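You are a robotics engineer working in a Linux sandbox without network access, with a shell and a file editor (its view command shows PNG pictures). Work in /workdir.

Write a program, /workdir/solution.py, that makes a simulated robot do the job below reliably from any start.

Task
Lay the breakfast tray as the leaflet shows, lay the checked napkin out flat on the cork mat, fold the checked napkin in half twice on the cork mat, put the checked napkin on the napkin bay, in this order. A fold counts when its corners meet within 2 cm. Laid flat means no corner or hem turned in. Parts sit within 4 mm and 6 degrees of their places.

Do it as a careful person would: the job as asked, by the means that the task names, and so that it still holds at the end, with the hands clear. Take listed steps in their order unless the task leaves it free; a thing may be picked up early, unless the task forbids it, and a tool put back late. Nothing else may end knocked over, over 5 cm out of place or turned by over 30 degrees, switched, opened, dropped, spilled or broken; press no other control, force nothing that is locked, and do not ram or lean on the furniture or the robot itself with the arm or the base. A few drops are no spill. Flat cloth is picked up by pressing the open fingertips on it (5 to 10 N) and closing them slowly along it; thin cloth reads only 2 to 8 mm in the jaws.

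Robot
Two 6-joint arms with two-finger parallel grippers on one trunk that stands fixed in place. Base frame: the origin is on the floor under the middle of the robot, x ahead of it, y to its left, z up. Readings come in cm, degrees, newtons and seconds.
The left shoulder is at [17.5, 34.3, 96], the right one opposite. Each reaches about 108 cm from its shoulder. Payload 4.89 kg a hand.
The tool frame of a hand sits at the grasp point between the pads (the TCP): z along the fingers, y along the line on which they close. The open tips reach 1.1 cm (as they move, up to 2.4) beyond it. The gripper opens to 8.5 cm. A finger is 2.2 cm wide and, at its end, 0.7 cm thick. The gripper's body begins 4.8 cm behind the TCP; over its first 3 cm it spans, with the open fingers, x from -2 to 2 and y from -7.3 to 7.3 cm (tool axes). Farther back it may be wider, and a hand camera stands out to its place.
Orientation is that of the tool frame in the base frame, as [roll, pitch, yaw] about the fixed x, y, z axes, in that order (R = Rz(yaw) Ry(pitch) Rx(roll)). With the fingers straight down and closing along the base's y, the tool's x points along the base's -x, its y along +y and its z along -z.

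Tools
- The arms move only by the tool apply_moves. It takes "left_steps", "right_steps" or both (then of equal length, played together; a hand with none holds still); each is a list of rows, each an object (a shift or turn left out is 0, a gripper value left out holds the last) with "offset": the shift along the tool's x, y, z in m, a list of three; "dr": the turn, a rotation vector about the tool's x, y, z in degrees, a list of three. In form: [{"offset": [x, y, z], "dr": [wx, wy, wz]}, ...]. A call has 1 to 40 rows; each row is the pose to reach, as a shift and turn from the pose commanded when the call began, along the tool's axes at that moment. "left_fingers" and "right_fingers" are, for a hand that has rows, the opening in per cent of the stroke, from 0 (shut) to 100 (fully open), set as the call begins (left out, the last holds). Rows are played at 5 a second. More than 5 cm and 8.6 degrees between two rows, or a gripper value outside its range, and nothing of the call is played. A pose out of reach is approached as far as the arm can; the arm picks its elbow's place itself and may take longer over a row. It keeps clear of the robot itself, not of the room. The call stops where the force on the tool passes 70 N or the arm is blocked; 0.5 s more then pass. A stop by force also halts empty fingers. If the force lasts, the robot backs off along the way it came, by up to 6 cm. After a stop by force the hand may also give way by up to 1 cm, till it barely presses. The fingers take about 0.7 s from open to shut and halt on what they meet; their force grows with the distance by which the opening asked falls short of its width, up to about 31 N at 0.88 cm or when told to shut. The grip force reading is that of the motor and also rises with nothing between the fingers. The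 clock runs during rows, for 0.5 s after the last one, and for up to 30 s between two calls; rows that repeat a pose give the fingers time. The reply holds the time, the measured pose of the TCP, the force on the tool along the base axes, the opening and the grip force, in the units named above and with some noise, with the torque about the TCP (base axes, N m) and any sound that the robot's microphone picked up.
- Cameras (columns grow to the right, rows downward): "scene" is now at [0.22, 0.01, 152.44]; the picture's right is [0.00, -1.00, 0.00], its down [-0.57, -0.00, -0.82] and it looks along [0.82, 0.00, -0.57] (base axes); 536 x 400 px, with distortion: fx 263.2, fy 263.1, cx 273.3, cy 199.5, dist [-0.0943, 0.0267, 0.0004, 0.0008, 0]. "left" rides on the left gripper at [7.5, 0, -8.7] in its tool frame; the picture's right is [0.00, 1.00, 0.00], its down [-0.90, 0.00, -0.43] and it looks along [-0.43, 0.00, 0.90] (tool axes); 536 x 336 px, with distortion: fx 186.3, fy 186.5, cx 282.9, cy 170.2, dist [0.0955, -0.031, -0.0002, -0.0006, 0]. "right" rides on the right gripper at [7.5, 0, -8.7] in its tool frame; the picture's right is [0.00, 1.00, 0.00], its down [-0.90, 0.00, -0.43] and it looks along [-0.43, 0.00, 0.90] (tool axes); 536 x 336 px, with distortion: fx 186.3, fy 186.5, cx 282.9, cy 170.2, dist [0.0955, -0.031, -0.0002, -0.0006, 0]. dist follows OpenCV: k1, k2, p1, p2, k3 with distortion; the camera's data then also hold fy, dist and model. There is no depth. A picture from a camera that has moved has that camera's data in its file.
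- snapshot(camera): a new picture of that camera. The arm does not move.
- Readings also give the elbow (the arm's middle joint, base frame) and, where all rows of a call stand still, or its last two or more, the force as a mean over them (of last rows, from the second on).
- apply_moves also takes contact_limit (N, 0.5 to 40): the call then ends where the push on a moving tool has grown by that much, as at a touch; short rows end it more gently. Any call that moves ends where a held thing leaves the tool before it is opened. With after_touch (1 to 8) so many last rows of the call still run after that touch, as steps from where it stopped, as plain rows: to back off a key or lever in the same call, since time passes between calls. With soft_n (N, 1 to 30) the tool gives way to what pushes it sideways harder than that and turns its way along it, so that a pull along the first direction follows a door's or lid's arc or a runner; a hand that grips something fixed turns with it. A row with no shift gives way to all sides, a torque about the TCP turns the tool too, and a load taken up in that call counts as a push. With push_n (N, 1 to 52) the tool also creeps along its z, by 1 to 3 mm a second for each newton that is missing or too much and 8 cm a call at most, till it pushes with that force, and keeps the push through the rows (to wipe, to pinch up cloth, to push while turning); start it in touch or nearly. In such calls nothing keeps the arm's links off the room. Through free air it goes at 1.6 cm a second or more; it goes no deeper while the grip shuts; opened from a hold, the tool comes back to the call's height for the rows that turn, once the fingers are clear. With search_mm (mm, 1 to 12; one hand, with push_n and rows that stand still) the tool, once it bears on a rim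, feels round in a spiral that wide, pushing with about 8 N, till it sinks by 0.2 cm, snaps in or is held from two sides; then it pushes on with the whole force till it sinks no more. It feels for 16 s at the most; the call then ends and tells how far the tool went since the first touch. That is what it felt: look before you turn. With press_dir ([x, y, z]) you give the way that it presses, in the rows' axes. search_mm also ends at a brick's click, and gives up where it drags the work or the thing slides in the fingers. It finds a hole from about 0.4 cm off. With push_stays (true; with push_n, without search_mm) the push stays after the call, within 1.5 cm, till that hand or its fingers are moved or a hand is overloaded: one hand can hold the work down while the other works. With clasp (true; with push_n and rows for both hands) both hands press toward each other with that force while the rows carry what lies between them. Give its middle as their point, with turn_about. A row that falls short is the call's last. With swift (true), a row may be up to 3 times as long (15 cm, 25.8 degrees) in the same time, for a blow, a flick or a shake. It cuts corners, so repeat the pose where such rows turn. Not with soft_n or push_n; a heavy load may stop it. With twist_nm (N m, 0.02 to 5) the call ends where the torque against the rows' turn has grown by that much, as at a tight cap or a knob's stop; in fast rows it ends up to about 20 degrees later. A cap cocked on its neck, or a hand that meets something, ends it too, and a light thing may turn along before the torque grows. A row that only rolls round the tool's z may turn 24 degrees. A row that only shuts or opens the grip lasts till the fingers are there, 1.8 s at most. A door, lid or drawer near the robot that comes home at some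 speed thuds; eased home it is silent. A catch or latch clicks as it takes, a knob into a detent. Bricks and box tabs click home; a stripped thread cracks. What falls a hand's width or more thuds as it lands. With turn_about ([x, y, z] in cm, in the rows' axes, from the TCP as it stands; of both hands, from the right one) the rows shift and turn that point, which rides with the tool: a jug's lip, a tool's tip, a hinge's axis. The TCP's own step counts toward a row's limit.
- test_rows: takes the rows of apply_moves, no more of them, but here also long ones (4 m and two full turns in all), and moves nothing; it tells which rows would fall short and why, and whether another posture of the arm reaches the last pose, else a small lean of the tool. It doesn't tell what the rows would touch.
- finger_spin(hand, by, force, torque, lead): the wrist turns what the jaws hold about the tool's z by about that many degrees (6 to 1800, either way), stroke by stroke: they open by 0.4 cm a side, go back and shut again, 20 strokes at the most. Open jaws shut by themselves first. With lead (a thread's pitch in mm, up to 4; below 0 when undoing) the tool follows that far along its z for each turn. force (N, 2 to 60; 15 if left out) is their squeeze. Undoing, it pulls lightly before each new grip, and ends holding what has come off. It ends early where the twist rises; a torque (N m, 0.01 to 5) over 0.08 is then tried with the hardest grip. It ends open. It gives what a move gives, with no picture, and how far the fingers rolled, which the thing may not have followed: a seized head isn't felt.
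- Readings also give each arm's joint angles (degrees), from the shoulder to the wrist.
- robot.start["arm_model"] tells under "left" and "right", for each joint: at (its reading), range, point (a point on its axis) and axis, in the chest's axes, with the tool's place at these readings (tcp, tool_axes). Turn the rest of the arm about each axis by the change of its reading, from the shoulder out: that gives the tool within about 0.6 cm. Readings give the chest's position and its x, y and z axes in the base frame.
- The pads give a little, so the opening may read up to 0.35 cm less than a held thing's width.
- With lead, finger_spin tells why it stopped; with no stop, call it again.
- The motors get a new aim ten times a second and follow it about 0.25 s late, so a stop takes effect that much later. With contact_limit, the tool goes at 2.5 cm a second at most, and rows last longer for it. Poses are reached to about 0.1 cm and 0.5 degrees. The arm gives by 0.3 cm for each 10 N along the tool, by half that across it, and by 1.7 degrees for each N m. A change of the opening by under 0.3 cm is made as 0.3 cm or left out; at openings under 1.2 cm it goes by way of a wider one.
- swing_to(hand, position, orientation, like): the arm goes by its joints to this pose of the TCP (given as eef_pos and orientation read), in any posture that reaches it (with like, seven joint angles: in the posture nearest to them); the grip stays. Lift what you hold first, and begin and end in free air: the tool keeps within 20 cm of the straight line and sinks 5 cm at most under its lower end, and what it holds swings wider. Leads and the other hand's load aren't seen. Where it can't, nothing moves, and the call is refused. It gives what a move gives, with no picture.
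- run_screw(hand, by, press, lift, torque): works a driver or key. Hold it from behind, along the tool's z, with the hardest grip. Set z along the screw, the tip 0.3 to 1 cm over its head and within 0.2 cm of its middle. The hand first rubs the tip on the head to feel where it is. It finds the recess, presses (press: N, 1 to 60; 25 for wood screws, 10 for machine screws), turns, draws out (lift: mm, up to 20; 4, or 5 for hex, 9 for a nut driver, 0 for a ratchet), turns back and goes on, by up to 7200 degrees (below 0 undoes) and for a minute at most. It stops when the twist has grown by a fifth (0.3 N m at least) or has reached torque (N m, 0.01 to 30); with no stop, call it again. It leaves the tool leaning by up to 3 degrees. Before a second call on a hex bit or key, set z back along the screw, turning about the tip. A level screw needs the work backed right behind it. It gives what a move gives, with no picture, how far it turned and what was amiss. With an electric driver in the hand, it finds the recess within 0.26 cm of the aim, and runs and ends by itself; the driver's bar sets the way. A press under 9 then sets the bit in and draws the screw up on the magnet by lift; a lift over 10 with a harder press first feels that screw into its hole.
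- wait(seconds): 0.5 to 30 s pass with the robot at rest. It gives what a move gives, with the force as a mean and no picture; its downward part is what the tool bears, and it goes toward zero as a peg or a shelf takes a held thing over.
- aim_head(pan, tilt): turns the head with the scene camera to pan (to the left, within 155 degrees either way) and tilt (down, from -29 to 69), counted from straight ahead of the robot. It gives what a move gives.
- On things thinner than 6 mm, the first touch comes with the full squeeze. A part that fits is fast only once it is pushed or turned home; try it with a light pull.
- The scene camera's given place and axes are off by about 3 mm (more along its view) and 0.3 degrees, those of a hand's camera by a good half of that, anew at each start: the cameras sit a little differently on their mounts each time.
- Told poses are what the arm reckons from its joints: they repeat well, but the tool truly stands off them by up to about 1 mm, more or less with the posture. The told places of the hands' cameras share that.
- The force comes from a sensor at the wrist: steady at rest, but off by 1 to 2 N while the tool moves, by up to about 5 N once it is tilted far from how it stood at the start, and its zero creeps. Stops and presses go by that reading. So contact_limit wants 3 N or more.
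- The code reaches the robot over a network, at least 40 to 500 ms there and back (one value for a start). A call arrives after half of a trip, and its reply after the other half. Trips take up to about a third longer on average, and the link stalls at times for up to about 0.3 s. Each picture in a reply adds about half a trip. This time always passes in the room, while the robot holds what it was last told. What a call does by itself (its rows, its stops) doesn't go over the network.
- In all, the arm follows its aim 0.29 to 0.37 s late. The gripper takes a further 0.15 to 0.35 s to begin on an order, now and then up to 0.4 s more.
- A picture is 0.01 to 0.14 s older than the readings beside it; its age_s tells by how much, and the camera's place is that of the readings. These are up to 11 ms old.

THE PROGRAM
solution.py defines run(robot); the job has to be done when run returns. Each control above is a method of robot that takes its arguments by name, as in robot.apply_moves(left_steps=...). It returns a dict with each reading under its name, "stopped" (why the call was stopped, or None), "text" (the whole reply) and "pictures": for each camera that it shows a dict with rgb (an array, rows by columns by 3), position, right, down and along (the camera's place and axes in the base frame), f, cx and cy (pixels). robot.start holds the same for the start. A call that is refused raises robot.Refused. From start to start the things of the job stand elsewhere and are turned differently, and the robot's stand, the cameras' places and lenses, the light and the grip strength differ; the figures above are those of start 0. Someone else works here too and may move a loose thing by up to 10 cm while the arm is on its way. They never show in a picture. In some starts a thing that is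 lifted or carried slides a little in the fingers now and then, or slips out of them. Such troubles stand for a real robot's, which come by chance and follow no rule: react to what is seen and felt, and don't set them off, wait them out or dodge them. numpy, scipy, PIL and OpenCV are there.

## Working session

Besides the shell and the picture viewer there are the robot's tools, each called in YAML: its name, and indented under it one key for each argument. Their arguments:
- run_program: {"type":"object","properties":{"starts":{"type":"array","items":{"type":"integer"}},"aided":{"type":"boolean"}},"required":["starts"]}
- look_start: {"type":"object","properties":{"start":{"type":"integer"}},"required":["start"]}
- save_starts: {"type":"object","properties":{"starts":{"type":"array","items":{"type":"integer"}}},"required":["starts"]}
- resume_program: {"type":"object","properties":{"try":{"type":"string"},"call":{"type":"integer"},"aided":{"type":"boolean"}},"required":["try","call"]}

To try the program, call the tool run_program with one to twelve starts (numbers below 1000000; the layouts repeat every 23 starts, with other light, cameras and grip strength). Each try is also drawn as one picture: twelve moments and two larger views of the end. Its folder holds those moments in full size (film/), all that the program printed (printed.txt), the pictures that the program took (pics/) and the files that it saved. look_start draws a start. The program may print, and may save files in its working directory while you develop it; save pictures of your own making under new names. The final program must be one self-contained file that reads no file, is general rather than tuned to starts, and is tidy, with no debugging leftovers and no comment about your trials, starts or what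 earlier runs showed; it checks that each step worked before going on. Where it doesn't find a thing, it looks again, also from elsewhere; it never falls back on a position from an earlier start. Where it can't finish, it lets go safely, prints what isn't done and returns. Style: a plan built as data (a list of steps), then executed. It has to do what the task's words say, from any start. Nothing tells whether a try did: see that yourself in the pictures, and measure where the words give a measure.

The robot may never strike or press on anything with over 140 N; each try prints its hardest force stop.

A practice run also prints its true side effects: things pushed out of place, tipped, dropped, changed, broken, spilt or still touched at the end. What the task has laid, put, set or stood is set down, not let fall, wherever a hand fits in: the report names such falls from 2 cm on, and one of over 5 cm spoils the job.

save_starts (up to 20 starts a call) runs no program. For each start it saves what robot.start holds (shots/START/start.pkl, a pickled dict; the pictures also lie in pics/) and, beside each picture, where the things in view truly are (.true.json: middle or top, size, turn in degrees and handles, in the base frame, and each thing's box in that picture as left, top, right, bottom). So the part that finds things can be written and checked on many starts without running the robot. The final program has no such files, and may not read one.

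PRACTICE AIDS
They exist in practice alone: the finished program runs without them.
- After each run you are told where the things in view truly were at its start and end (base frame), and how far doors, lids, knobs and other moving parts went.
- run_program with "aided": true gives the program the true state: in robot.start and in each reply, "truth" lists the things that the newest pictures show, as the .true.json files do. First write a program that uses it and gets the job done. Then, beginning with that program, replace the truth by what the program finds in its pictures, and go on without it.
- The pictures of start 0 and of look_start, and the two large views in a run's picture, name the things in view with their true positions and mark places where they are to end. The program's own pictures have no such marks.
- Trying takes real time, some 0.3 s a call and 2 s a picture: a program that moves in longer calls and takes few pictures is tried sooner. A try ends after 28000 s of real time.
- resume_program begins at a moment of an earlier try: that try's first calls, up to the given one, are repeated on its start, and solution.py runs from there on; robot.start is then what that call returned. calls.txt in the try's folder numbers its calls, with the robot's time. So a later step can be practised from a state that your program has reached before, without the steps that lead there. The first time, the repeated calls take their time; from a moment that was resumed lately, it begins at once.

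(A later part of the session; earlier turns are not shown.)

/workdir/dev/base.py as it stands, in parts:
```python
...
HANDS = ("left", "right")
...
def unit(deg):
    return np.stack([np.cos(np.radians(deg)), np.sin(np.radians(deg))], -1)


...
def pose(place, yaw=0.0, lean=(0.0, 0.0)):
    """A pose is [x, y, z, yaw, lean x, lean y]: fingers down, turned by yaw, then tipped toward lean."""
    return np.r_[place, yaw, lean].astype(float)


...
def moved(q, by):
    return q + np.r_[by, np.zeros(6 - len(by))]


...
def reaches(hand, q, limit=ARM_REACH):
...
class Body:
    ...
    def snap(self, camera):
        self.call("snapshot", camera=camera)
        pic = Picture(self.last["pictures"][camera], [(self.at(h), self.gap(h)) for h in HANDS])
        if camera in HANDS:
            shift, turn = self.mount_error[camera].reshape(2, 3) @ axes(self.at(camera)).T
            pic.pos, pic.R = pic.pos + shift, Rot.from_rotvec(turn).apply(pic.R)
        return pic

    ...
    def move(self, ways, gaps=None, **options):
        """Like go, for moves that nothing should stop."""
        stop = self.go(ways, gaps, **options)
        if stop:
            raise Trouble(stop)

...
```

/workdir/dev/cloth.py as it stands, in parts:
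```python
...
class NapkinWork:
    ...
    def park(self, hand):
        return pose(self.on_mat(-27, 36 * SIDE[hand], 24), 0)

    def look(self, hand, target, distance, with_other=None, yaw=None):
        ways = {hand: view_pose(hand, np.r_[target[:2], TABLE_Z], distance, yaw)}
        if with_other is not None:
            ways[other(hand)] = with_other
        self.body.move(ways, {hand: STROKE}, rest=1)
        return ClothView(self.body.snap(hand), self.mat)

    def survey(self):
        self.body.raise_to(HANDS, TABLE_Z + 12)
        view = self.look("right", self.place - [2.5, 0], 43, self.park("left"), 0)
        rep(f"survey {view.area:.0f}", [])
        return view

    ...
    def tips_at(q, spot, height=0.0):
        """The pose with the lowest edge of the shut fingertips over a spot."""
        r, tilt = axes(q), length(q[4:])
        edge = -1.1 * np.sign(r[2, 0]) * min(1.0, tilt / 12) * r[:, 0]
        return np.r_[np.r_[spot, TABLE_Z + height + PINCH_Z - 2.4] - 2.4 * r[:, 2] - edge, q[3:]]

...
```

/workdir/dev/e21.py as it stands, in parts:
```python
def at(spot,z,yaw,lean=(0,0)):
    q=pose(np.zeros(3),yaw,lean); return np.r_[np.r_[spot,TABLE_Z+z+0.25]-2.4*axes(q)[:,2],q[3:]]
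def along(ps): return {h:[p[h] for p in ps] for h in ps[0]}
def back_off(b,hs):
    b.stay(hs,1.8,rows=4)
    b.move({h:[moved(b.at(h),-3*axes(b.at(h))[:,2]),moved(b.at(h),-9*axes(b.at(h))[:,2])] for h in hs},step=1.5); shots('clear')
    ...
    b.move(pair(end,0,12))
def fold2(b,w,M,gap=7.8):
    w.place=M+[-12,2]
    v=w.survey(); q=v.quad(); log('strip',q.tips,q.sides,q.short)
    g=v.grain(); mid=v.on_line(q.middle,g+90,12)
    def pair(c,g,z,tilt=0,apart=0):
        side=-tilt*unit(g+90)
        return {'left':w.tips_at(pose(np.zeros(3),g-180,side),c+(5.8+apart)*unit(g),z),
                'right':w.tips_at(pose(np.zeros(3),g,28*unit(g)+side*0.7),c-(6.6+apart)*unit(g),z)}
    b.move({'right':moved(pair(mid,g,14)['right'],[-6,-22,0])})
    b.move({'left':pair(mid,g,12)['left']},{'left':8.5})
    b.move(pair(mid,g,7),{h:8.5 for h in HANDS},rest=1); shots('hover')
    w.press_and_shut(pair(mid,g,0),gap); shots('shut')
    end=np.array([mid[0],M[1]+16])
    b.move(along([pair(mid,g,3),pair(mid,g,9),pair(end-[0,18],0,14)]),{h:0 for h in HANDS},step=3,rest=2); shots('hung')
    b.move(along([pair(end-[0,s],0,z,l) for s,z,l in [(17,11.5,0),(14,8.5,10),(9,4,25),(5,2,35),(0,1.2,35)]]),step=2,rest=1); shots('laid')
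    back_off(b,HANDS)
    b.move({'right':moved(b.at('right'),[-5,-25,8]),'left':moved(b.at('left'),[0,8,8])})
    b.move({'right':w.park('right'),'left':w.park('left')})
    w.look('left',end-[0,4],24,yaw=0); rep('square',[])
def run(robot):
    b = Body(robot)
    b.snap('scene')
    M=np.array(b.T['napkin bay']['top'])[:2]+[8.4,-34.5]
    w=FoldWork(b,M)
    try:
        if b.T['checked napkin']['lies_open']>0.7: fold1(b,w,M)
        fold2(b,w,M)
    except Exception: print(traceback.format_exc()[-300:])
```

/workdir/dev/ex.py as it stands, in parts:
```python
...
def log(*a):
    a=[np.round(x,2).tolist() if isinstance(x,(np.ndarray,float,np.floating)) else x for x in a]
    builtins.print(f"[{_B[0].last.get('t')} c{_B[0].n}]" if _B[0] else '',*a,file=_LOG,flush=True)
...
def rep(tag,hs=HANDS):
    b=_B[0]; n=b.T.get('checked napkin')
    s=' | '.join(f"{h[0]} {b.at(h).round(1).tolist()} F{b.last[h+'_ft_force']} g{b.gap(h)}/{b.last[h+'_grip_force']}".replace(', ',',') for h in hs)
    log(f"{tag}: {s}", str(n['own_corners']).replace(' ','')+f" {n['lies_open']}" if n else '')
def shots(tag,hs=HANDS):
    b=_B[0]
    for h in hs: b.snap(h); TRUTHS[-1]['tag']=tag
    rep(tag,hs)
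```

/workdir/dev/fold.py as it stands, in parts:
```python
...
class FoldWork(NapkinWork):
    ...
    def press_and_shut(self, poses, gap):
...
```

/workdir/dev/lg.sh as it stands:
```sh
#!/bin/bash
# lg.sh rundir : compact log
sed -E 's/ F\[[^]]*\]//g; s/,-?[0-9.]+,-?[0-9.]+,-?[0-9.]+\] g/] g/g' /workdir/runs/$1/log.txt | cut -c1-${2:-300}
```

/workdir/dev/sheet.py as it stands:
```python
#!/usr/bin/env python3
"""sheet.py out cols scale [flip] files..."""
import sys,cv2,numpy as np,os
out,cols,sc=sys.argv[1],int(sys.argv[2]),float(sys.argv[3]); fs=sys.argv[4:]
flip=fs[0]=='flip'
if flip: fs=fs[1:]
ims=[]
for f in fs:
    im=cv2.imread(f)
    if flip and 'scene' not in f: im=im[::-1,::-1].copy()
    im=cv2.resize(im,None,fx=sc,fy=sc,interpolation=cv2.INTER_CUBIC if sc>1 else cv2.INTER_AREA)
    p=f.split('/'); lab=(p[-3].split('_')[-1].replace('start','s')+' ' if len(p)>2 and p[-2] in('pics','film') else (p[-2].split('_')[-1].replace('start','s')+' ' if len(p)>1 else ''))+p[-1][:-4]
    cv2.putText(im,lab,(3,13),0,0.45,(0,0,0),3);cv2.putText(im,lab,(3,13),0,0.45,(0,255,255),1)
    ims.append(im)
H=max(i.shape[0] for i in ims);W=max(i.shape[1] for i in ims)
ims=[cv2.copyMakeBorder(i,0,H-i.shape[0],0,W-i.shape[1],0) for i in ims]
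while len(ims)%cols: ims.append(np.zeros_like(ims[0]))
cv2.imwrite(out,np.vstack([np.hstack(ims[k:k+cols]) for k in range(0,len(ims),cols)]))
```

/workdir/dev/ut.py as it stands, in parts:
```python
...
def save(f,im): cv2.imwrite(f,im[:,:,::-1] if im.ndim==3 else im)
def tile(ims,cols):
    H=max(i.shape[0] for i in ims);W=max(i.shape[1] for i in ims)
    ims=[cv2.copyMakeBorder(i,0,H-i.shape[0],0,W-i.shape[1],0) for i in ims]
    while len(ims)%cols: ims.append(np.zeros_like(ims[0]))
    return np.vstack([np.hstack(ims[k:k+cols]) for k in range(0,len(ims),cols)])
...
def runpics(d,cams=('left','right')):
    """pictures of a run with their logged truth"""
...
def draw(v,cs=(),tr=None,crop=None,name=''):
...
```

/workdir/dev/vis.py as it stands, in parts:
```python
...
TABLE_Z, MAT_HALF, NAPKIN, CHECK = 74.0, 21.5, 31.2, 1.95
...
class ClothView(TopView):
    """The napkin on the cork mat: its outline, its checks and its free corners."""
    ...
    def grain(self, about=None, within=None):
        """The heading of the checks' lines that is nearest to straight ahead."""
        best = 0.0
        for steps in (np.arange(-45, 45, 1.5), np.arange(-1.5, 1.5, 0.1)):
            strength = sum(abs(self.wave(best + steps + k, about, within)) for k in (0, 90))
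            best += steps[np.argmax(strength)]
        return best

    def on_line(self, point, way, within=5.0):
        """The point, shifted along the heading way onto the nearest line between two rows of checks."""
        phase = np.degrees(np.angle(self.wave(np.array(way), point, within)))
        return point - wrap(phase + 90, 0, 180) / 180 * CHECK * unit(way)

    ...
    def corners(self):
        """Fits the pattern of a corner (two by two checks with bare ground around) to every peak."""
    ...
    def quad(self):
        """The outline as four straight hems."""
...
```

```bash
cd /workdir/dev; python3 - <<'E'
s=open('e21.py').read()
a=s.index('def fold2'); b=s.index('def run(')
new='''def fold2(b,w,M,gap=7.8):
    w.place=M+[-12,2]
    v=w.survey(); q=v.quad(); log('strip',q.tips,q.sides,q.short)
    g=v.grain(); mid=v.on_line(q.middle,g+90,12)
    def pair(c,g,z,tilt=0):
        side=-tilt*unit(g+90)
        for lean in range(0,20,2):
            l=w.tips_at(pose(np.zeros(3),g-180,side+lean*unit(g)),c+5.8*unit(g),z)
            if reaches('left',l,79): break
        return {'left':l,'right':w.tips_at(pose(np.zeros(3),g,28*unit(g)+side*0.7),c-6.6*unit(g),z)}
    b.move({'right':moved(pair(mid,g,14)['right'],[-6,-22,0])})
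    b.move({'left':pair(mid,g,12)['left']},{'left':8.5})
    b.move(pair(mid,g,7),{h:8.5 for h in HANDS},rest=1)
    w.press_and_shut(pair(mid,g,0),gap)
    end=np.array([mid[0],M[1]+17])
    b.move(along([pair(mid,g,3),pair(mid,g,9,4),pair(end-[0,18],0,14.5,10)]),{h:0 for h in HANDS},step=3,rest=2); shots('hung'); b.snap('scene')
    b.move(along([pair(end-[0,s],0,z,l) for s,z,l in [(17,12,10),(14,8.5,14),(9,4,25),(5,2,35),(0,1.2,35)]]),step=2,rest=1); shots('laid')
    back_off(b,HANDS)
    b.move({'right':moved(b.at('right'),[-5,-25,8]),'left':moved(b.at('left'),[0,8,8])})
    b.move({'right':w.park('right'),'left':w.park('left')})
    w.look('left',end-[0,4],24,yaw=0); rep('square',[])
    b.move({'left':pose(np.r_[end+[-22,-6],TABLE_Z+8],0,[40,0])},rest=2); b.snap('left')
'''
open('e22.py','w').write(s[:a]+new+s[b:])
E
./mk.sh base.py vis.py see.py ex.py cloth.py fold.py e22.py
```

```text
(no output)
```

resume_program:
  try: "030_start4"
  call: 34
  aided: true

```text
start 4: the program ran to its end; ended at 104 s after 21 calls; force stops 0; side effects: none; picture: runs/031_start4/film.png
truly, at the start (base frame, cm): juice glass middle [98.1, 48.2, 78.2], turned 1.0 degrees; salt shaker middle [93.2, 41.6, 77.6], turned 1.0 degrees; marmalade pot middle [87.6, 48.2, 76.6], turned 1.0 degrees; egg cup middle [77.4, 48.4, 76.3], turned 1.0 degrees; marmalade pot lid middle [82.2, 42.2, 75.8], turned 1.0 degrees; boiled egg middle [70.7, 42.3, 77.5], turned 1.0 degrees; checked napkin middle [82.1, -15.5, 75.8], its own corners [[75.9, -15.2, 74.1], [84.4, -24.1, 74.2], [94.5, -18.2, 74.1], [78.9, -3.4, 74.1]], 26% lying open; cork mat top [85.0, -12.0, 74.0], turned -90.0 degrees; napkin bay top [76.6, 22.5, 74.6], turned -90.0 degrees
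truly, at the end (base frame, cm): salt shaker middle [93.2, 41.6, 77.6], turned 1.0 degrees; egg cup middle [77.4, 48.4, 76.3], turned 1.0 degrees; marmalade pot lid middle [82.2, 42.2, 75.8], turned 1.0 degrees; boiled egg middle [70.7, 42.3, 77.5], turned 1.0 degrees; checked napkin middle [73.6, 0.0, 74.3], its own corners [[79.7, -8.1, 74.1], [81.2, -7.8, 74.1], [81.6, -7.5, 74.1], [79.5, -5.0, 74.2]], 28% lying open; cork mat top [85.0, -12.0, 74.0], turned -90.0 degrees; napkin bay top [76.6, 22.5, 74.6], turned -90.0 degrees; breakfast tray middle [85.0, 22.5, 74.9], turned -90.0 degrees; crockery tray middle [84.7, 45.5, 75.0], turned -89.0 degrees
ine 1022, in fold2
    b.move({'right':moved(b.at('right'),[-5,-25,8]),'left':moved(b.at('left'),[0,8,8])})
    ~~~~~~^^^^^^^^^^^^^^^^^^^^^^^^^^^^^^^^^^^^^^^^^^^^^^^^^^^^^^^^^^^^^^^^^^^^^^^^^^^^^^
  File "solution.py", line 252, in move
    raise Trouble(stop)
<run_path>.Trouble: the arm fell short
```

```bash
cd /workdir/dev; ./lg.sh 031_start4 330; ls ../runs/031_start4/pics; python3 sheet.py /tmp/a.png 3 1.0 flip $(ls ../runs/031_start4/pics/*.png | grep -v /000_ | tail -7)
```

```text
[69.7 c3] survey 495:  [[80.7,6.0,74.1],[80.5,-25.2,74.1],[80.6,-25.3,74.1],[80.2,4.9,74.8]] 0.51
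[69.7 c3] strip [[80.66, 6.0], [64.9, 6.0], [64.9, -25.5], [80.35, -25.5]] [31.5, 15.76, 31.5, 15.45] [0.26, 0.14, 0.14, 0.53]
[84.4 c8] pushed: l [78.6,-10.0,75.5] g7.89/2.8 | r [66.2,-10.0,75.8] g7.89/1.8 [[80.7,6.0,74.1],[80.5,-25.2,74.1],[80.6,-25.4,74.1],[80.2,4.9,74.8]] 0.51
[88.3 c9] shut: l [78.5,-10.0,76.6] g0.89/40.4 | r [65.9,-10.0,76.8] g0.79/43.6 [[80.8,2.7,74.1],[80.4,-22.2,74.1],[80.4,-22.4,74.1],[80.3,1.4,74.8]] 0.4
[91.1 c12] hung: l [77.7,-12.5,90.7] g0.82/39.3 | r [66.0,-12.8,90.8] g0.79/41.7 [[79.5,-12.8,74.7],[80.1,-13.3,75.1],[80.4,-14.2,75.6],[79.4,-12.3,77.0]] 0.06
[96.0 c16] laid: l [78.8,6.4,77.6] g0.82/38.5 | r [66.1,6.1,77.9] g0.79/42.1 [[79.7,-8.1,74.1],[81.2,-7.8,74.1],[81.6,-7.6,74.1],[79.5,-5.0,74.2]] 0.25
[101.1 c20] clear: l [76.2,11.5,84.6] g1.85/0.1 | r [62.0,9.7,85.0] g1.82/0.2 [[79.7,-8.1,74.1],[81.2,-7.8,74.1],[81.6,-7.5,74.1],[79.5,-5.0,74.2]] 0.28
[103.7 c21]    SHORT {'right': ([57.0, -15.3, 93.0, -0.1, 28.0, -24.6], [56.9, -15.3, 93.0, -0.1, 28.1, -24.3]), 'left': ([76.2, 19.5, 92.6, -180.0, 18.1, -35.2], [76.3, 17.9, 91.2, -178.9, 18.7, -34.9])} ['left hand out of reach, approached as far as the arm can: row 6 (row 6: joint 6 at its end (1 is at the shoulder); short by
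048_scene.json
048_scene.png
050_right.json
050_right.png
061_left.json
061_left.png
062_right.json
062_right.png
063_scene.json
063_scene.png
065_left.json
065_left.png
066_right.json
066_right.png
070_left.json
070_left.png
071_right.json
071_right.png
```

View /tmp/a.png

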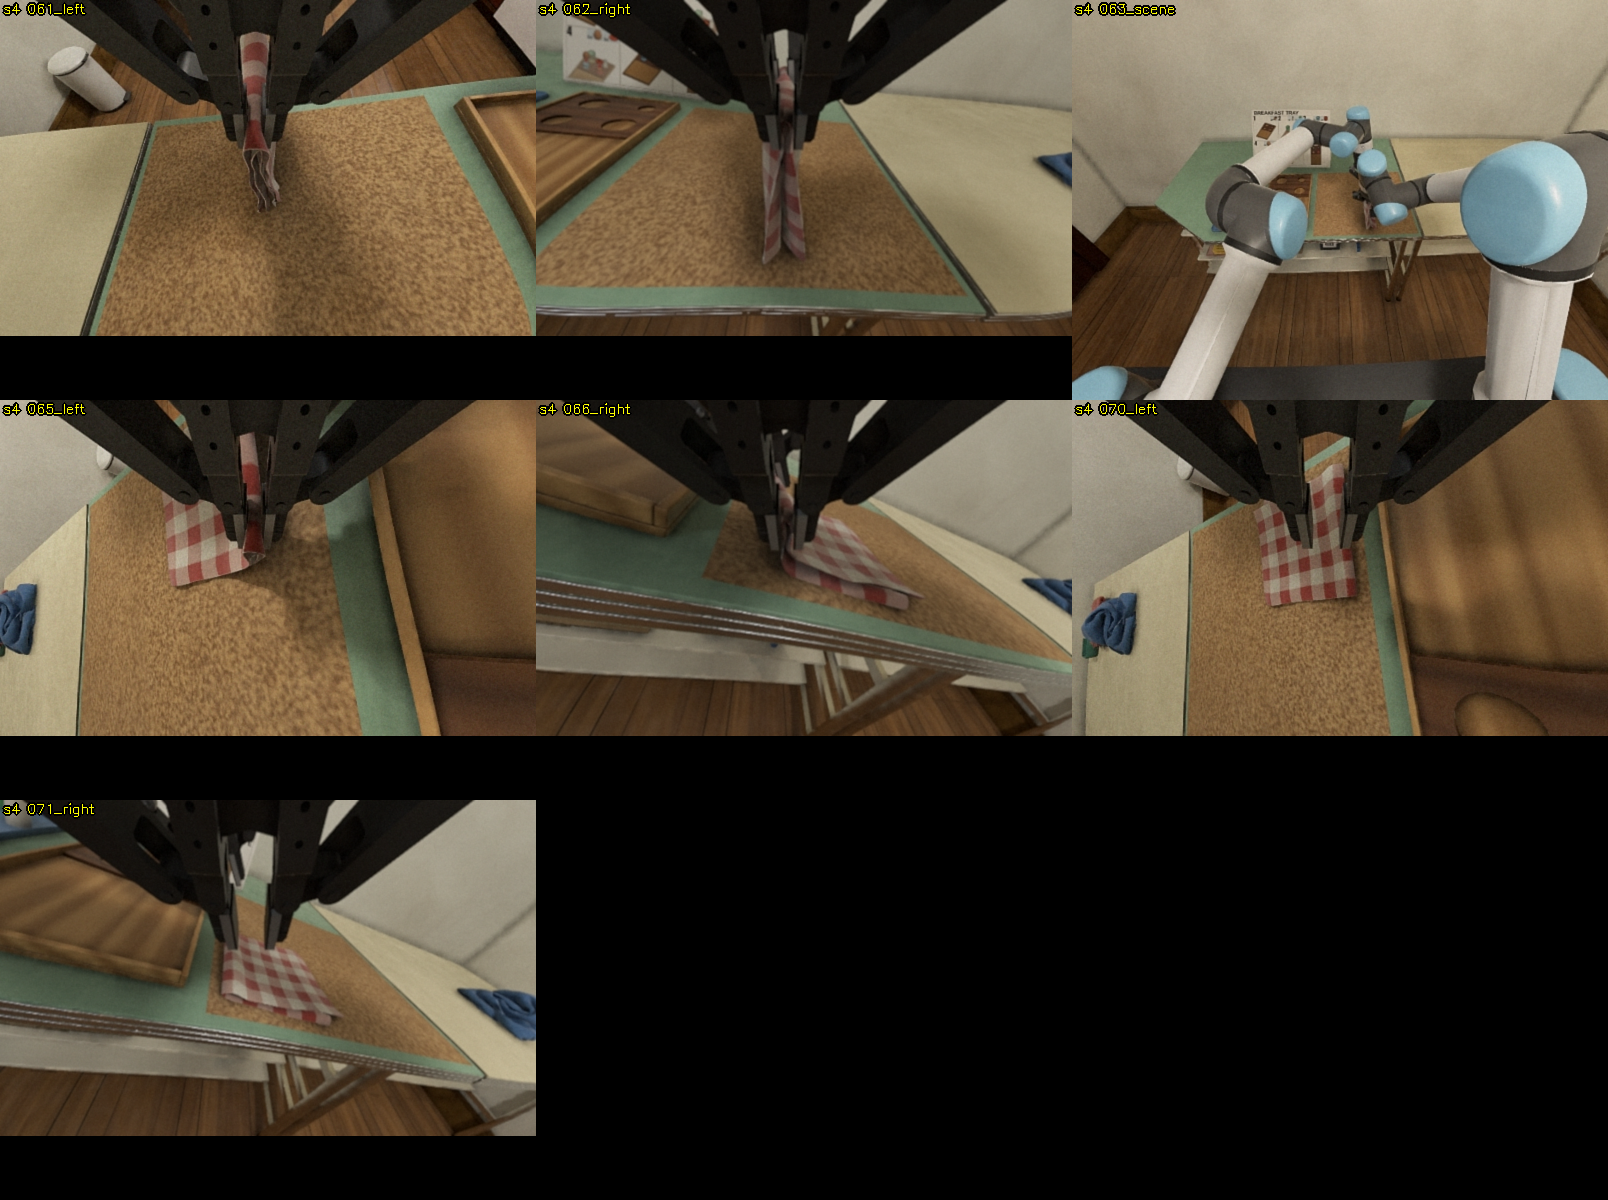

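```bash
cd /workdir/dev; ls ../runs/031_start4/ ../runs/031_start4/film; cat zoom.py; python3 - <<'E'
import cv2,numpy as np
ims=[]
for f,(x0,y0,x1,y1) in [('070_left',(150,110,330,260)),('071_right',(170,90,350,240)),('066_right',(160,120,340,270)),('061_left',(190,110,370,260))]:
    im=cv2.imread(f'/workdir/runs/031_start4/pics/{f}.png')[y0:y1,x0:x1][::-1,::-1]
    ims.append(cv2.resize(np.clip(im*1.4,0,255).astype(np.uint8),None,fx=4,fy=4,interpolation=cv2.INTER_CUBIC))
cv2.imwrite('/tmp/a.png',np.vstack([np.hstack(ims[:2]),np.hstack(ims[2:])]))
E
```

```text
../runs/031_start4/:
calls.txt
film
film.png
log.txt
pics
printed.txt
solution.py
truths.json

../runs/031_start4/film:
00_34s.png
01_40s.png
02_46s.png
03_53s.png
04_59s.png
05_64s.png
06_79s.png
07_84s.png
08_91s.png
09_92s.png
10_99s.png
11_104s.png
"""zoom.py out cols half rundir [lo hi]: crops of hand pictures round the napkin corner nearest to the TCP"""
from ut import *
out,cols,half=sys.argv[1],int(sys.argv[2]),float(sys.argv[3]); ims=[]
for d in sys.argv[4:]:
  d,*rng=d.split(':'); lo,hi=(int(x) for x in rng) if rng else (0,9999)
  for p in runpics('/workdir/runs/'+d):
    if not lo<=p.t['n']<=hi or p.pos[2]>101 or 'checked napkin' not in p.T: continue
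    C=np.array(p.T['checked napkin']['own_corners']); c=C[np.argmin(length(C-p.t['q'][p.t['cam']][:3]))]
    u=p.project(c[None])[0]; r=half*186/((c-p.pos)@p.R[2]); s=110/r
    A=np.array([[s,0,110-s*u[0]],[0,s,110-s*u[1]]])
    im=cv2.warpAffine(p.rgb,A,(220,220),flags=cv2.INTER_CUBIC); im=np.clip(im*1.5,0,255).astype(np.uint8)
    for k,x in enumerate(p.project(C)): cv2.circle(im,tuple(int(v) for v in A@np.r_[x,1]),3,[(255,255,255),(0,255,0),(255,0,0),(0,90,255)][k],1)
    im=np.ascontiguousarray(im[::-1,::-1])
    ims.append(label(im,f"s{p.start} c{p.t['n']} {p.t['cam'][0]}"))
save(out,tile(ims,cols))
```

View /tmp/a.png

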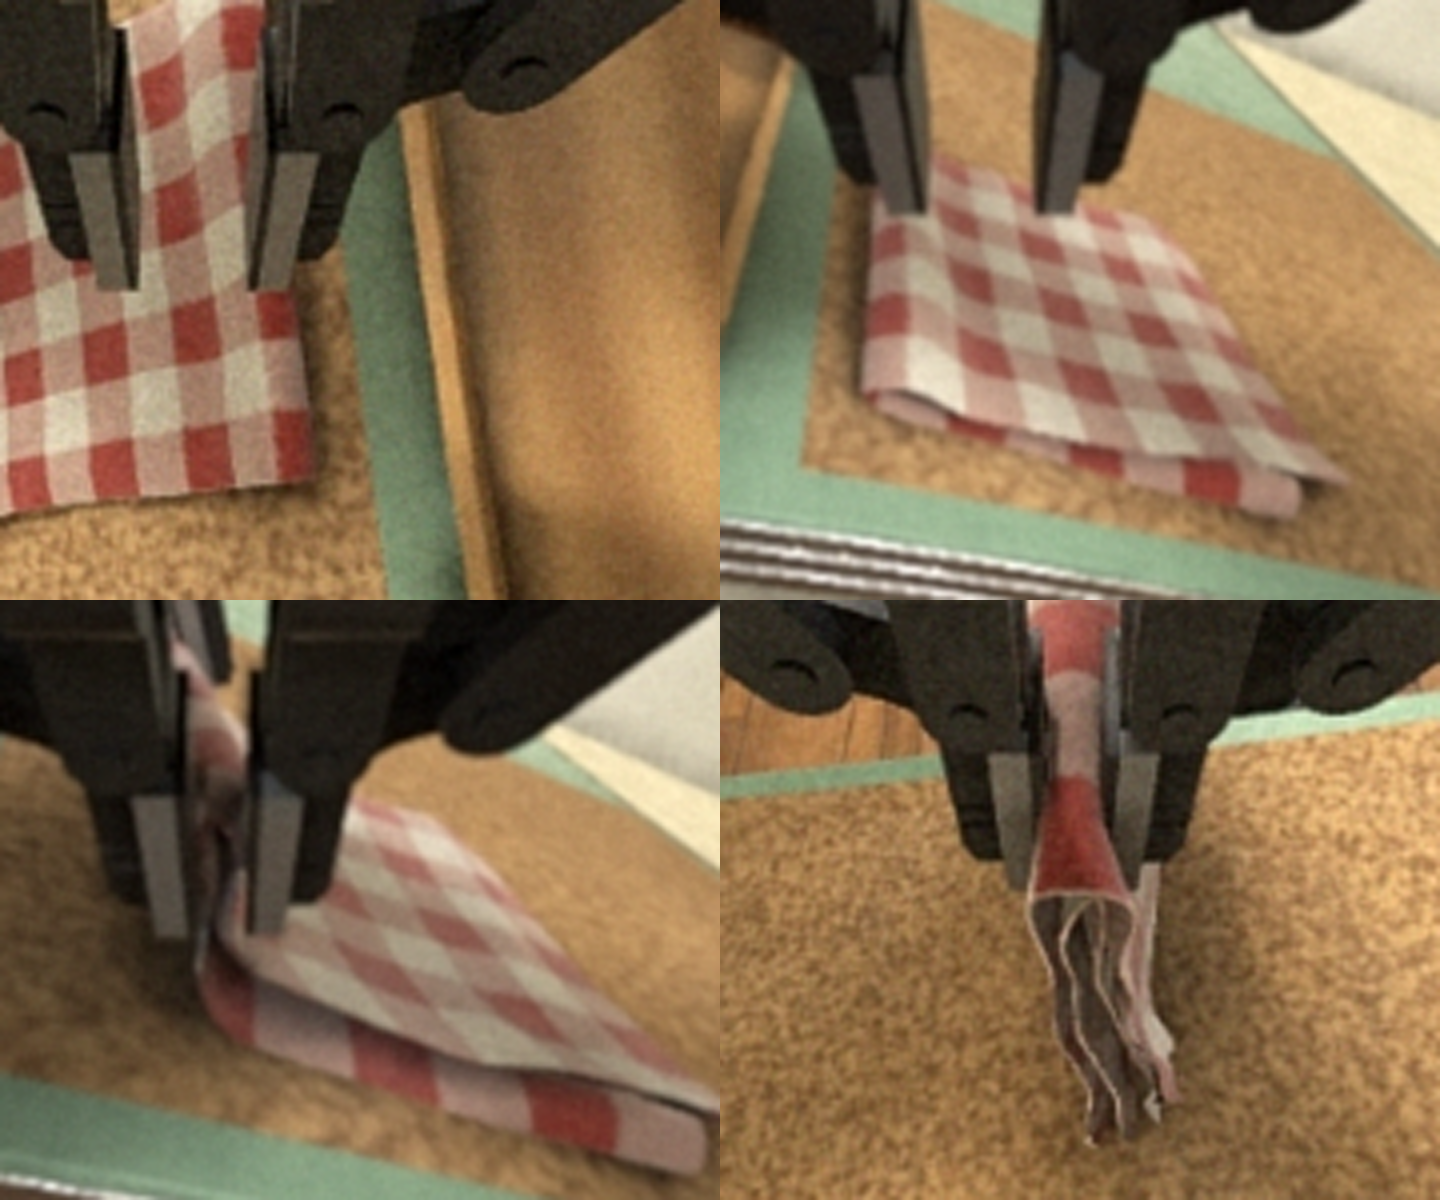

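```bash
cd /workdir
grep -l "left the tool" runs/*/log.txt runs/*/printed.txt; ls runs | tr '\n' ' '; for d in runs/009_*; do echo $d; grep -E "survey|trouble|stop" $d/log.txt | cut -c1-150; done
```

```text
runs/009_start0/log.txt
runs/009_start7/log.txt
runs/022_start0/log.txt
runs/022_start0/printed.txt
002_start1 004_start0 005_start0 006_start0 007_start0 007_start1 007_start2 007_start3 007_start4 007_start5 008_start10 008_start11 008_start12 008_start13 008_start6 008_start7 008_start8 008_start9 009_start0 009_start13 009_start15 009_start2 009_start4 009_start7 010_start7 011_start7 012_start7 013_start7 014_start7 015_start4 016_start4 017_start4 018_start4 019_start4 020_start4 021_start0 021_start18 021_start26 021_start33 021_start58 021_start6 022_start0 022_start18 022_start26 022_start33 022_start58 022_start6 023_start4 024_start4 025_start4 026_start4 027_start4 028_start4 029_start4 030_start4 031_start4 runs/009_start0
[2.9 c2] survey 187:  [[75.4,-9.8,74.1],[85.2,-18.0,74.3],[80.0,-14.5,78.3],[72.6,-2.9,74.1]] 0.19
[42.2 c22]    stop: stopped in row 3 (right hand): the force on the tool changed by as much as was asked; the commanded pose now l
[60.5 c31] survey 829:  [[66.5,-18.0,74.1],[75.3,12.0,74.1],[89.0,2.7,74.1],[94.5,-25.2,75.3]] 0.83
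[74.2 c38]    stop: stopped in row 1 (right hand): the held thing left the tool; the commanded pose is now the measured one
[83.1 c42] survey 829:  [[66.5,-17.0,75.0],[75.2,11.7,74.1],[88.6,3.0,74.1],[94.0,-24.2,75.3]] 0.83
[122.9 c62]    stop: stopped in row 3 (left hand): the force on the tool changed by as much as was asked; the commanded pose now li
[141.8 c71] survey 805:  [[67.8,-18.3,75.0],[75.2,11.1,74.1],[88.6,3.4,74.1],[95.6,-24.7,75.3]] 0.8
[182.3 c91]    stop: stopped in row 4 (right hand): the force on the tool changed by as much as was asked; the commanded pose now l
[201.9 c100] survey 953:  [[65.6,-23.9,74.1],[94.0,-21.9,75.3],[96.1,3.9,75.7],[66.6,6.5,74.1]] 0.97
[240.2 c120]    stop: stopped in row 2 (right hand): the force on the tool changed by as much as was asked; the commanded pose now l
[258.1 c129] survey 886:  [[96.6,5.1,74.1],[67.8,1.4,75.4],[69.9,-26.8,75.0],[96.2,-21.0,76.3]] 0.89
[300.1 c149]    stop: stopped in row 3 (right hand): the force on the tool changed by as much as was asked; the commanded pose now l
runs/009_start13
[2.4 c2] survey 169:  [[77.6,3.1,74.4],[86.3,-5.2,74.3],[80.0,0.6,78.4],[76.8,12.9,74.1]] 0.16
[48.9 c22]    stop: stopped in row 3 (left hand): the force on the tool changed by as much as was asked; the commanded pose now li
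[77.8 c35]    stop: stopped in row 2 (left hand): the force on the tool changed by as much as was asked; the commanded pose now li
[90.2 c40] survey 924:  [[95.1,6.8,75.2],[93.9,-17.0,75.2],[64.2,-18.3,74.3],[65.9,13.0,74.1]] 0.93
[134.3 c60]    stop: stopped in row 2 (right hand): the force on the tool changed by as much as was asked; the commanded pose now l
[153.8 c69] survey 737:  [[68.8,-8.5,74.2],[73.7,13.2,75.1],[97.5,9.2,74.1],[93.7,-16.3,75.1]] 0.74
[197.6 c89]    stop: stopped in row 3 (left hand): the force on the tool changed by as much as was asked; the commanded pose now li
[217.2 c98] survey 685:  [[67.1,-6.6,75.2],[94.5,-17.7,75.1],[86.7,9.8,74.4],[80.1,12.9,74.1]] 0.66
[259.9 c118]    stop: stopped in row 3 (right hand): the force on the tool changed by as much as was asked; the commanded pose now l
[287.7 c131]    stop: stopped in row 2 (right hand): the force on the tool changed by as much as was asked; the commanded pose now l
[300.0 c136] survey 679:  [[96.5,6.3,75.3],[66.8,6.0,74.1],[68.3,-12.7,74.2],[94.8,-13.1,74.4]] 0.67
[343.9 c156]    stop: stopped in row 2 (left hand): the force on the tool changed by as much as was asked; the commanded pose now li
[363.3 c165] survey 664:  [[71.8,-13.4,75.1],[92.5,-16.8,76.5],[102.8,8.4,74.1],[81.1,10.4,75.8]] 0.67
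[407.8 c185]    stop: stopped in row 4 (right hand): the force on the tool changed by as much as was asked; the commanded pose now l
runs/009_start15
[3.2 c2] survey 196:  [[78.8,-13.3,74.1],[86.0,-24.9,74.3],[79.8,-18.8,78.5],[82.1,-2.4,74.1]] 0.19
[43.3 c22]    stop: stopped in row 3 (right hand): the force on the tool changed by as much as was asked; the commanded pose now l
[61.9 c31] survey 744:  [[72.1,-18.7,74.1],[87.5,8.4,74.1],[90.5,-5.3,74.1],[97.9,-25.2,75.3]] 0.73
[84.5 c40]    stop: stopped in row 3 (right hand): the force on the tool changed by as much as was asked; the commanded pose now l
[96.3 c45] survey 970:  [[101.0,-28.7,75.3],[99.5,-1.4,74.6],[70.3,0.8,74.1],[70.8,-30.4,75.1]] 0.98
[142.0 c65]    stop: stopped in row 9 (right hand): the force on the tool changed by as much as was asked; the commanded pose now l
[172.1 c78]    stop: stopped in row 4 (right hand): the force on the tool changed by as much as was asked; the commanded pose now l
[185.3 c83] survey 519:  [[72.4,-16.9,74.1],[89.7,-5.2,74.1],[97.9,0.7,77.9],[100.6,-29.2,74.8]] 0.52
[228.2 c103]    stop: stopped in row 3 (left hand): the force on the tool changed by as much as was asked; the commanded pose now li
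[246.8 c112] survey 838:  [[70.9,-21.0,74.1],[82.2,7.1,74.1],[96.6,-2.0,74.1],[99.8,-31.5,75.0]] 0.83
[288.5 c132]    stop: stopped in row 3 (left hand): the force on the tool changed by as much as was asked; the commanded pose now li
[307.1 c141] survey 772:  [[72.3,-19.7,74.1],[86.5,7.3,74.1],[92.2,-4.4,74.1],[100.1,-33.1,74.5]] 0.75
[349.9 c161]    stop: stopped in row 3 (right hand): the force on the tool changed by as much as was asked; the commanded pose now l
runs/009_start2
[2.3 c2] survey 203:  [[75.5,-8.2,74.1],[80.9,-20.1,74.2],[77.2,-13.6,78.2],[76.3,0.2,74.1]] 0.2
[39.2 c22]    stop: stopped in row 3 (right hand): the force on the tool changed by as much as was asked; the commanded pose now l
[55.9 c31] survey 779:  [[68.0,-15.9,74.1],[80.9,12.6,74.1],[88.4,1.6,74.1],[95.3,-26.5,75.4]] 0.76
[76.3 c40]    stop: stopped in row 4 (right hand): the force on the tool changed by as much as was asked; the commanded pose now l
[87.5 c45] survey 971:  [[95.0,-24.0,75.4],[94.7,4.0,74.8],[64.3,5.0,74.1],[65.1,-26.4,74.1]] 0.99
[127.5 c65]    stop: stopped in row 2 (left hand): the force on the tool changed by as much as was asked; the commanded pose now li
[139.6 c71] trouble the arm fell short
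[146.2 c75] survey 440:  [[97.6,-22.6,75.0],[96.3,3.8,74.9],[77.8,14.7,74.1],[94.7,4.8,77.2]] 0.45
[185.4 c95]    stop: stopped in row 3 (left hand): the force on the tool changed by as much as was asked; the commanded pose now li
[202.1 c104] survey 453:  [[92.3,6.0,74.1],[80.8,-11.0,74.4],[96.6,-33.6,75.3],[75.9,-15.2,74.9]] 0.49
[247.0 c124]    stop: stopped in row 5 (right hand): the force on the tool changed by as much as was asked; the commanded pose now l
[264.4 c133] survey 504:  [[94.0,5.0,76.0],[74.0,-15.9,74.9],[91.1,-33.1,76.8],[80.2,-18.6,75.0]] 0.55
runs/009_start4
[3.0 c2] survey 252:  [[75.9,-15.2,74.1],[84.4,-24.1,74.2],[94.5,-18.2,74.1],[78.9,-3.4,74.1]] 0.26
[21.8 c11]    stop: stopped in row 7 (left hand): the force on the tool changed by as much as was asked; the commanded pose now li
[33.8 c16] survey 961:  [[64.7,2.0,74.1],[64.8,-29.3,74.3],[95.4,-29.3,74.1],[95.3,0.0,74.5]] 0.97
[77.0 c38] survey 457:  [[96.5,-28.2,74.5],[74.5,-8.9,74.4],[61.5,-24.3,65.8],[76.4,-5.9,75.0]] 0.52
[115.2 c58]    stop: stopped in row 2 (right hand): the force on the tool changed by as much as was asked; the commanded pose now l
[133.4 c67] survey 845:  [[69.4,-24.1,74.6],[75.4,6.5,74.1],[100.0,0.1,74.2],[98.4,-25.8,74.1]] 0.85
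[153.6 c76]    stop: stopped in row 4 (right hand): the force on the tool changed by as much as was asked; the commanded pose now l
[165.5 c81] survey 955:  [[94.9,-28.9,75.7],[94.5,-1.2,75.4],[65.1,1.1,74.1],[65.8,-28.2,75.4]] 0.97
[184.4 c93] survey 957:  [[96.1,-29.7,75.4],[95.2,-1.8,75.4],[66.0,-0.4,74.1],[67.3,-29.5,75.4]] 0.96
[227.3 c113]    stop: stopped in row 8 (right hand): the force on the tool changed by as much as was asked; the commanded pose now l
runs/009_start7
[3.0 c2] survey 186:  [[86.8,-18.8,74.1],[96.8,-26.9,74.4],[91.0,-24.7,77.2],[86.3,-8.1,74.1]] 0.18
[45.8 c22]    stop: stopped in row 4 (left hand): the force on the tool changed by as much as was asked; the commanded pose now li
[64.5 c31] survey 761:  [[68.1,-26.3,74.1],[80.7,2.1,74.1],[86.6,-10.3,74.1],[95.2,-37.4,75.4]] 0.77
[78.2 c38]    stop: stopped in row 1 (right hand): the held thing left the tool; the commanded pose is now the measured one
[87.4 c42] survey 769:  [[68.4,-25.1,75.2],[80.4,2.6,74.1],[86.5,-10.1,74.1],[94.3,-36.5,75.3]] 0.76
[127.7 c62]    stop: stopped in row 3 (left hand): the force on the tool changed by as much as was asked; the commanded pose now li
[155.9 c75]    stop: stopped in row 3 (left hand): the force on the tool changed by as much as was asked; the commanded pose now li
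[167.6 c80] survey 757:  [[95.5,-32.9,75.2],[65.0,-29.5,74.1],[69.3,-14.9,74.1],[99.4,-9.9,74.0]] 0.76
[186.3 c89]    stop: stopped in row 2 (left hand): the force on the tool changed by as much as was asked; the commanded pose now li
[198.0 c94] survey 773:  [[65.1,-30.2,74.1],[94.3,-29.3,75.0],[94.1,-16.4,74.5],[65.4,-8.4,75.0]] 0.78
[237.6 c114]    stop: stopped in row 2 (left hand): the force on the tool changed by as much as was asked; the commanded pose now li
[255.2 c123] survey 680:  [[77.3,-1.0,74.1],[74.2,-31.4,75.5],[88.8,-35.7,74.3],[88.1,-5.2,75.3]] 0.67
[275.1 c132]    stop: stopped in row 4 (right hand): the force on the tool changed by as much as was asked; the commanded pose now l
```

```bash
cd /workdir/dev; cat t5.py; cat > t8.py <<'E'
from ut import *
import re
ims=[]
for d in sys.argv[3:]:
    d='/workdir/runs/'+d
    ns=[int(m) for m in re.findall(r' c(\d+)\] survey',open(d+'/log.txt').read())]
    row=[]
    for p in runpics(d):
        if p.t['n'] in ns:
            v=ClothView(p,p.M[:2],half=25.0,res=0.16)
            n=p.T.get('checked napkin')
            row.append(draw(v,v.corners(),n and n['own_corners'],name=f"s{p.start} c{p.t['n']} {v.area:.0f}"))
    k=int(sys.argv[2])
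    row=row[:k]+[np.zeros_like(row[0])]*(k-len(row))
    ims+=row
save(sys.argv[1],tile(ims,k))
E
python3 t8.py /tmp/a.png 6 009_start0 009_start13 009_start15 009_start2 009_start7
```

```text
exec(open('t4.py').read().split('def well')[0])
np.set_printoptions(suppress=True,linewidth=200)
def feat(p):
    L=p.log; f=np.dstack([L[...,0]-L[...,1],L[...,1]-L[...,2],L.mean(-1)])
    m=(f[...,0]<-0.05)&(f[...,1]>0.08)&(p.free>0); ref=np.median(f[m],0); return f-ref,ref
for p in PS: p.ft,p.ref=feat(p)
print(np.array([p.ref for p in PS[::5]]).round(2))
S={'juice glass':[(1.5,2),(1.5,5)],'salt shaker':[(0.8,2),(0.8,3)],'marmalade pot':[(2.2,4.4),(0.6,3.6)],'egg cup':[(2.15,3.8),(1,3.5)],'marmalade pot lid':[(1.6,1),(0.3,2.5)],'boiled egg':[(1.2,3)]}
for n,cs in S.items():
  for r,z in cs:
    F=[]
    for i,p in enumerate(PS):
        if n not in p.T or i%5==2: continue
        c=np.array(p.T[n]['centre'][:2]); px=p.project(np.c_[c+r*A,np.full(len(A),74.4+z)])
        ok=p.free[np.clip(px[:,1].astype(int),0,335),np.clip(px[:,0].astype(int),0,535)]>0
        F.append(samp(p.ft,px[ok]))
    F=np.vstack(F); print(n,r,z,np.percentile(F,[10,50,90],axis=0).T.round(2).tolist())
for n,(x,y,r) in {'blue':(-9,55,1),'cork':(-17,17,3),'bay':(-8,34,6),'insert':(10,34.5,2),'table':(0,72,5)}.items():
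    F=np.vstack([samp(p.ft,p.project(np.c_[p.M[:2]+[x,y]+r*A,np.full(len(A),74.4)])) for p in PS[::5]]); print(n,np.percentile(F,[10,50,90],axis=0).T.round(2).tolist())
```

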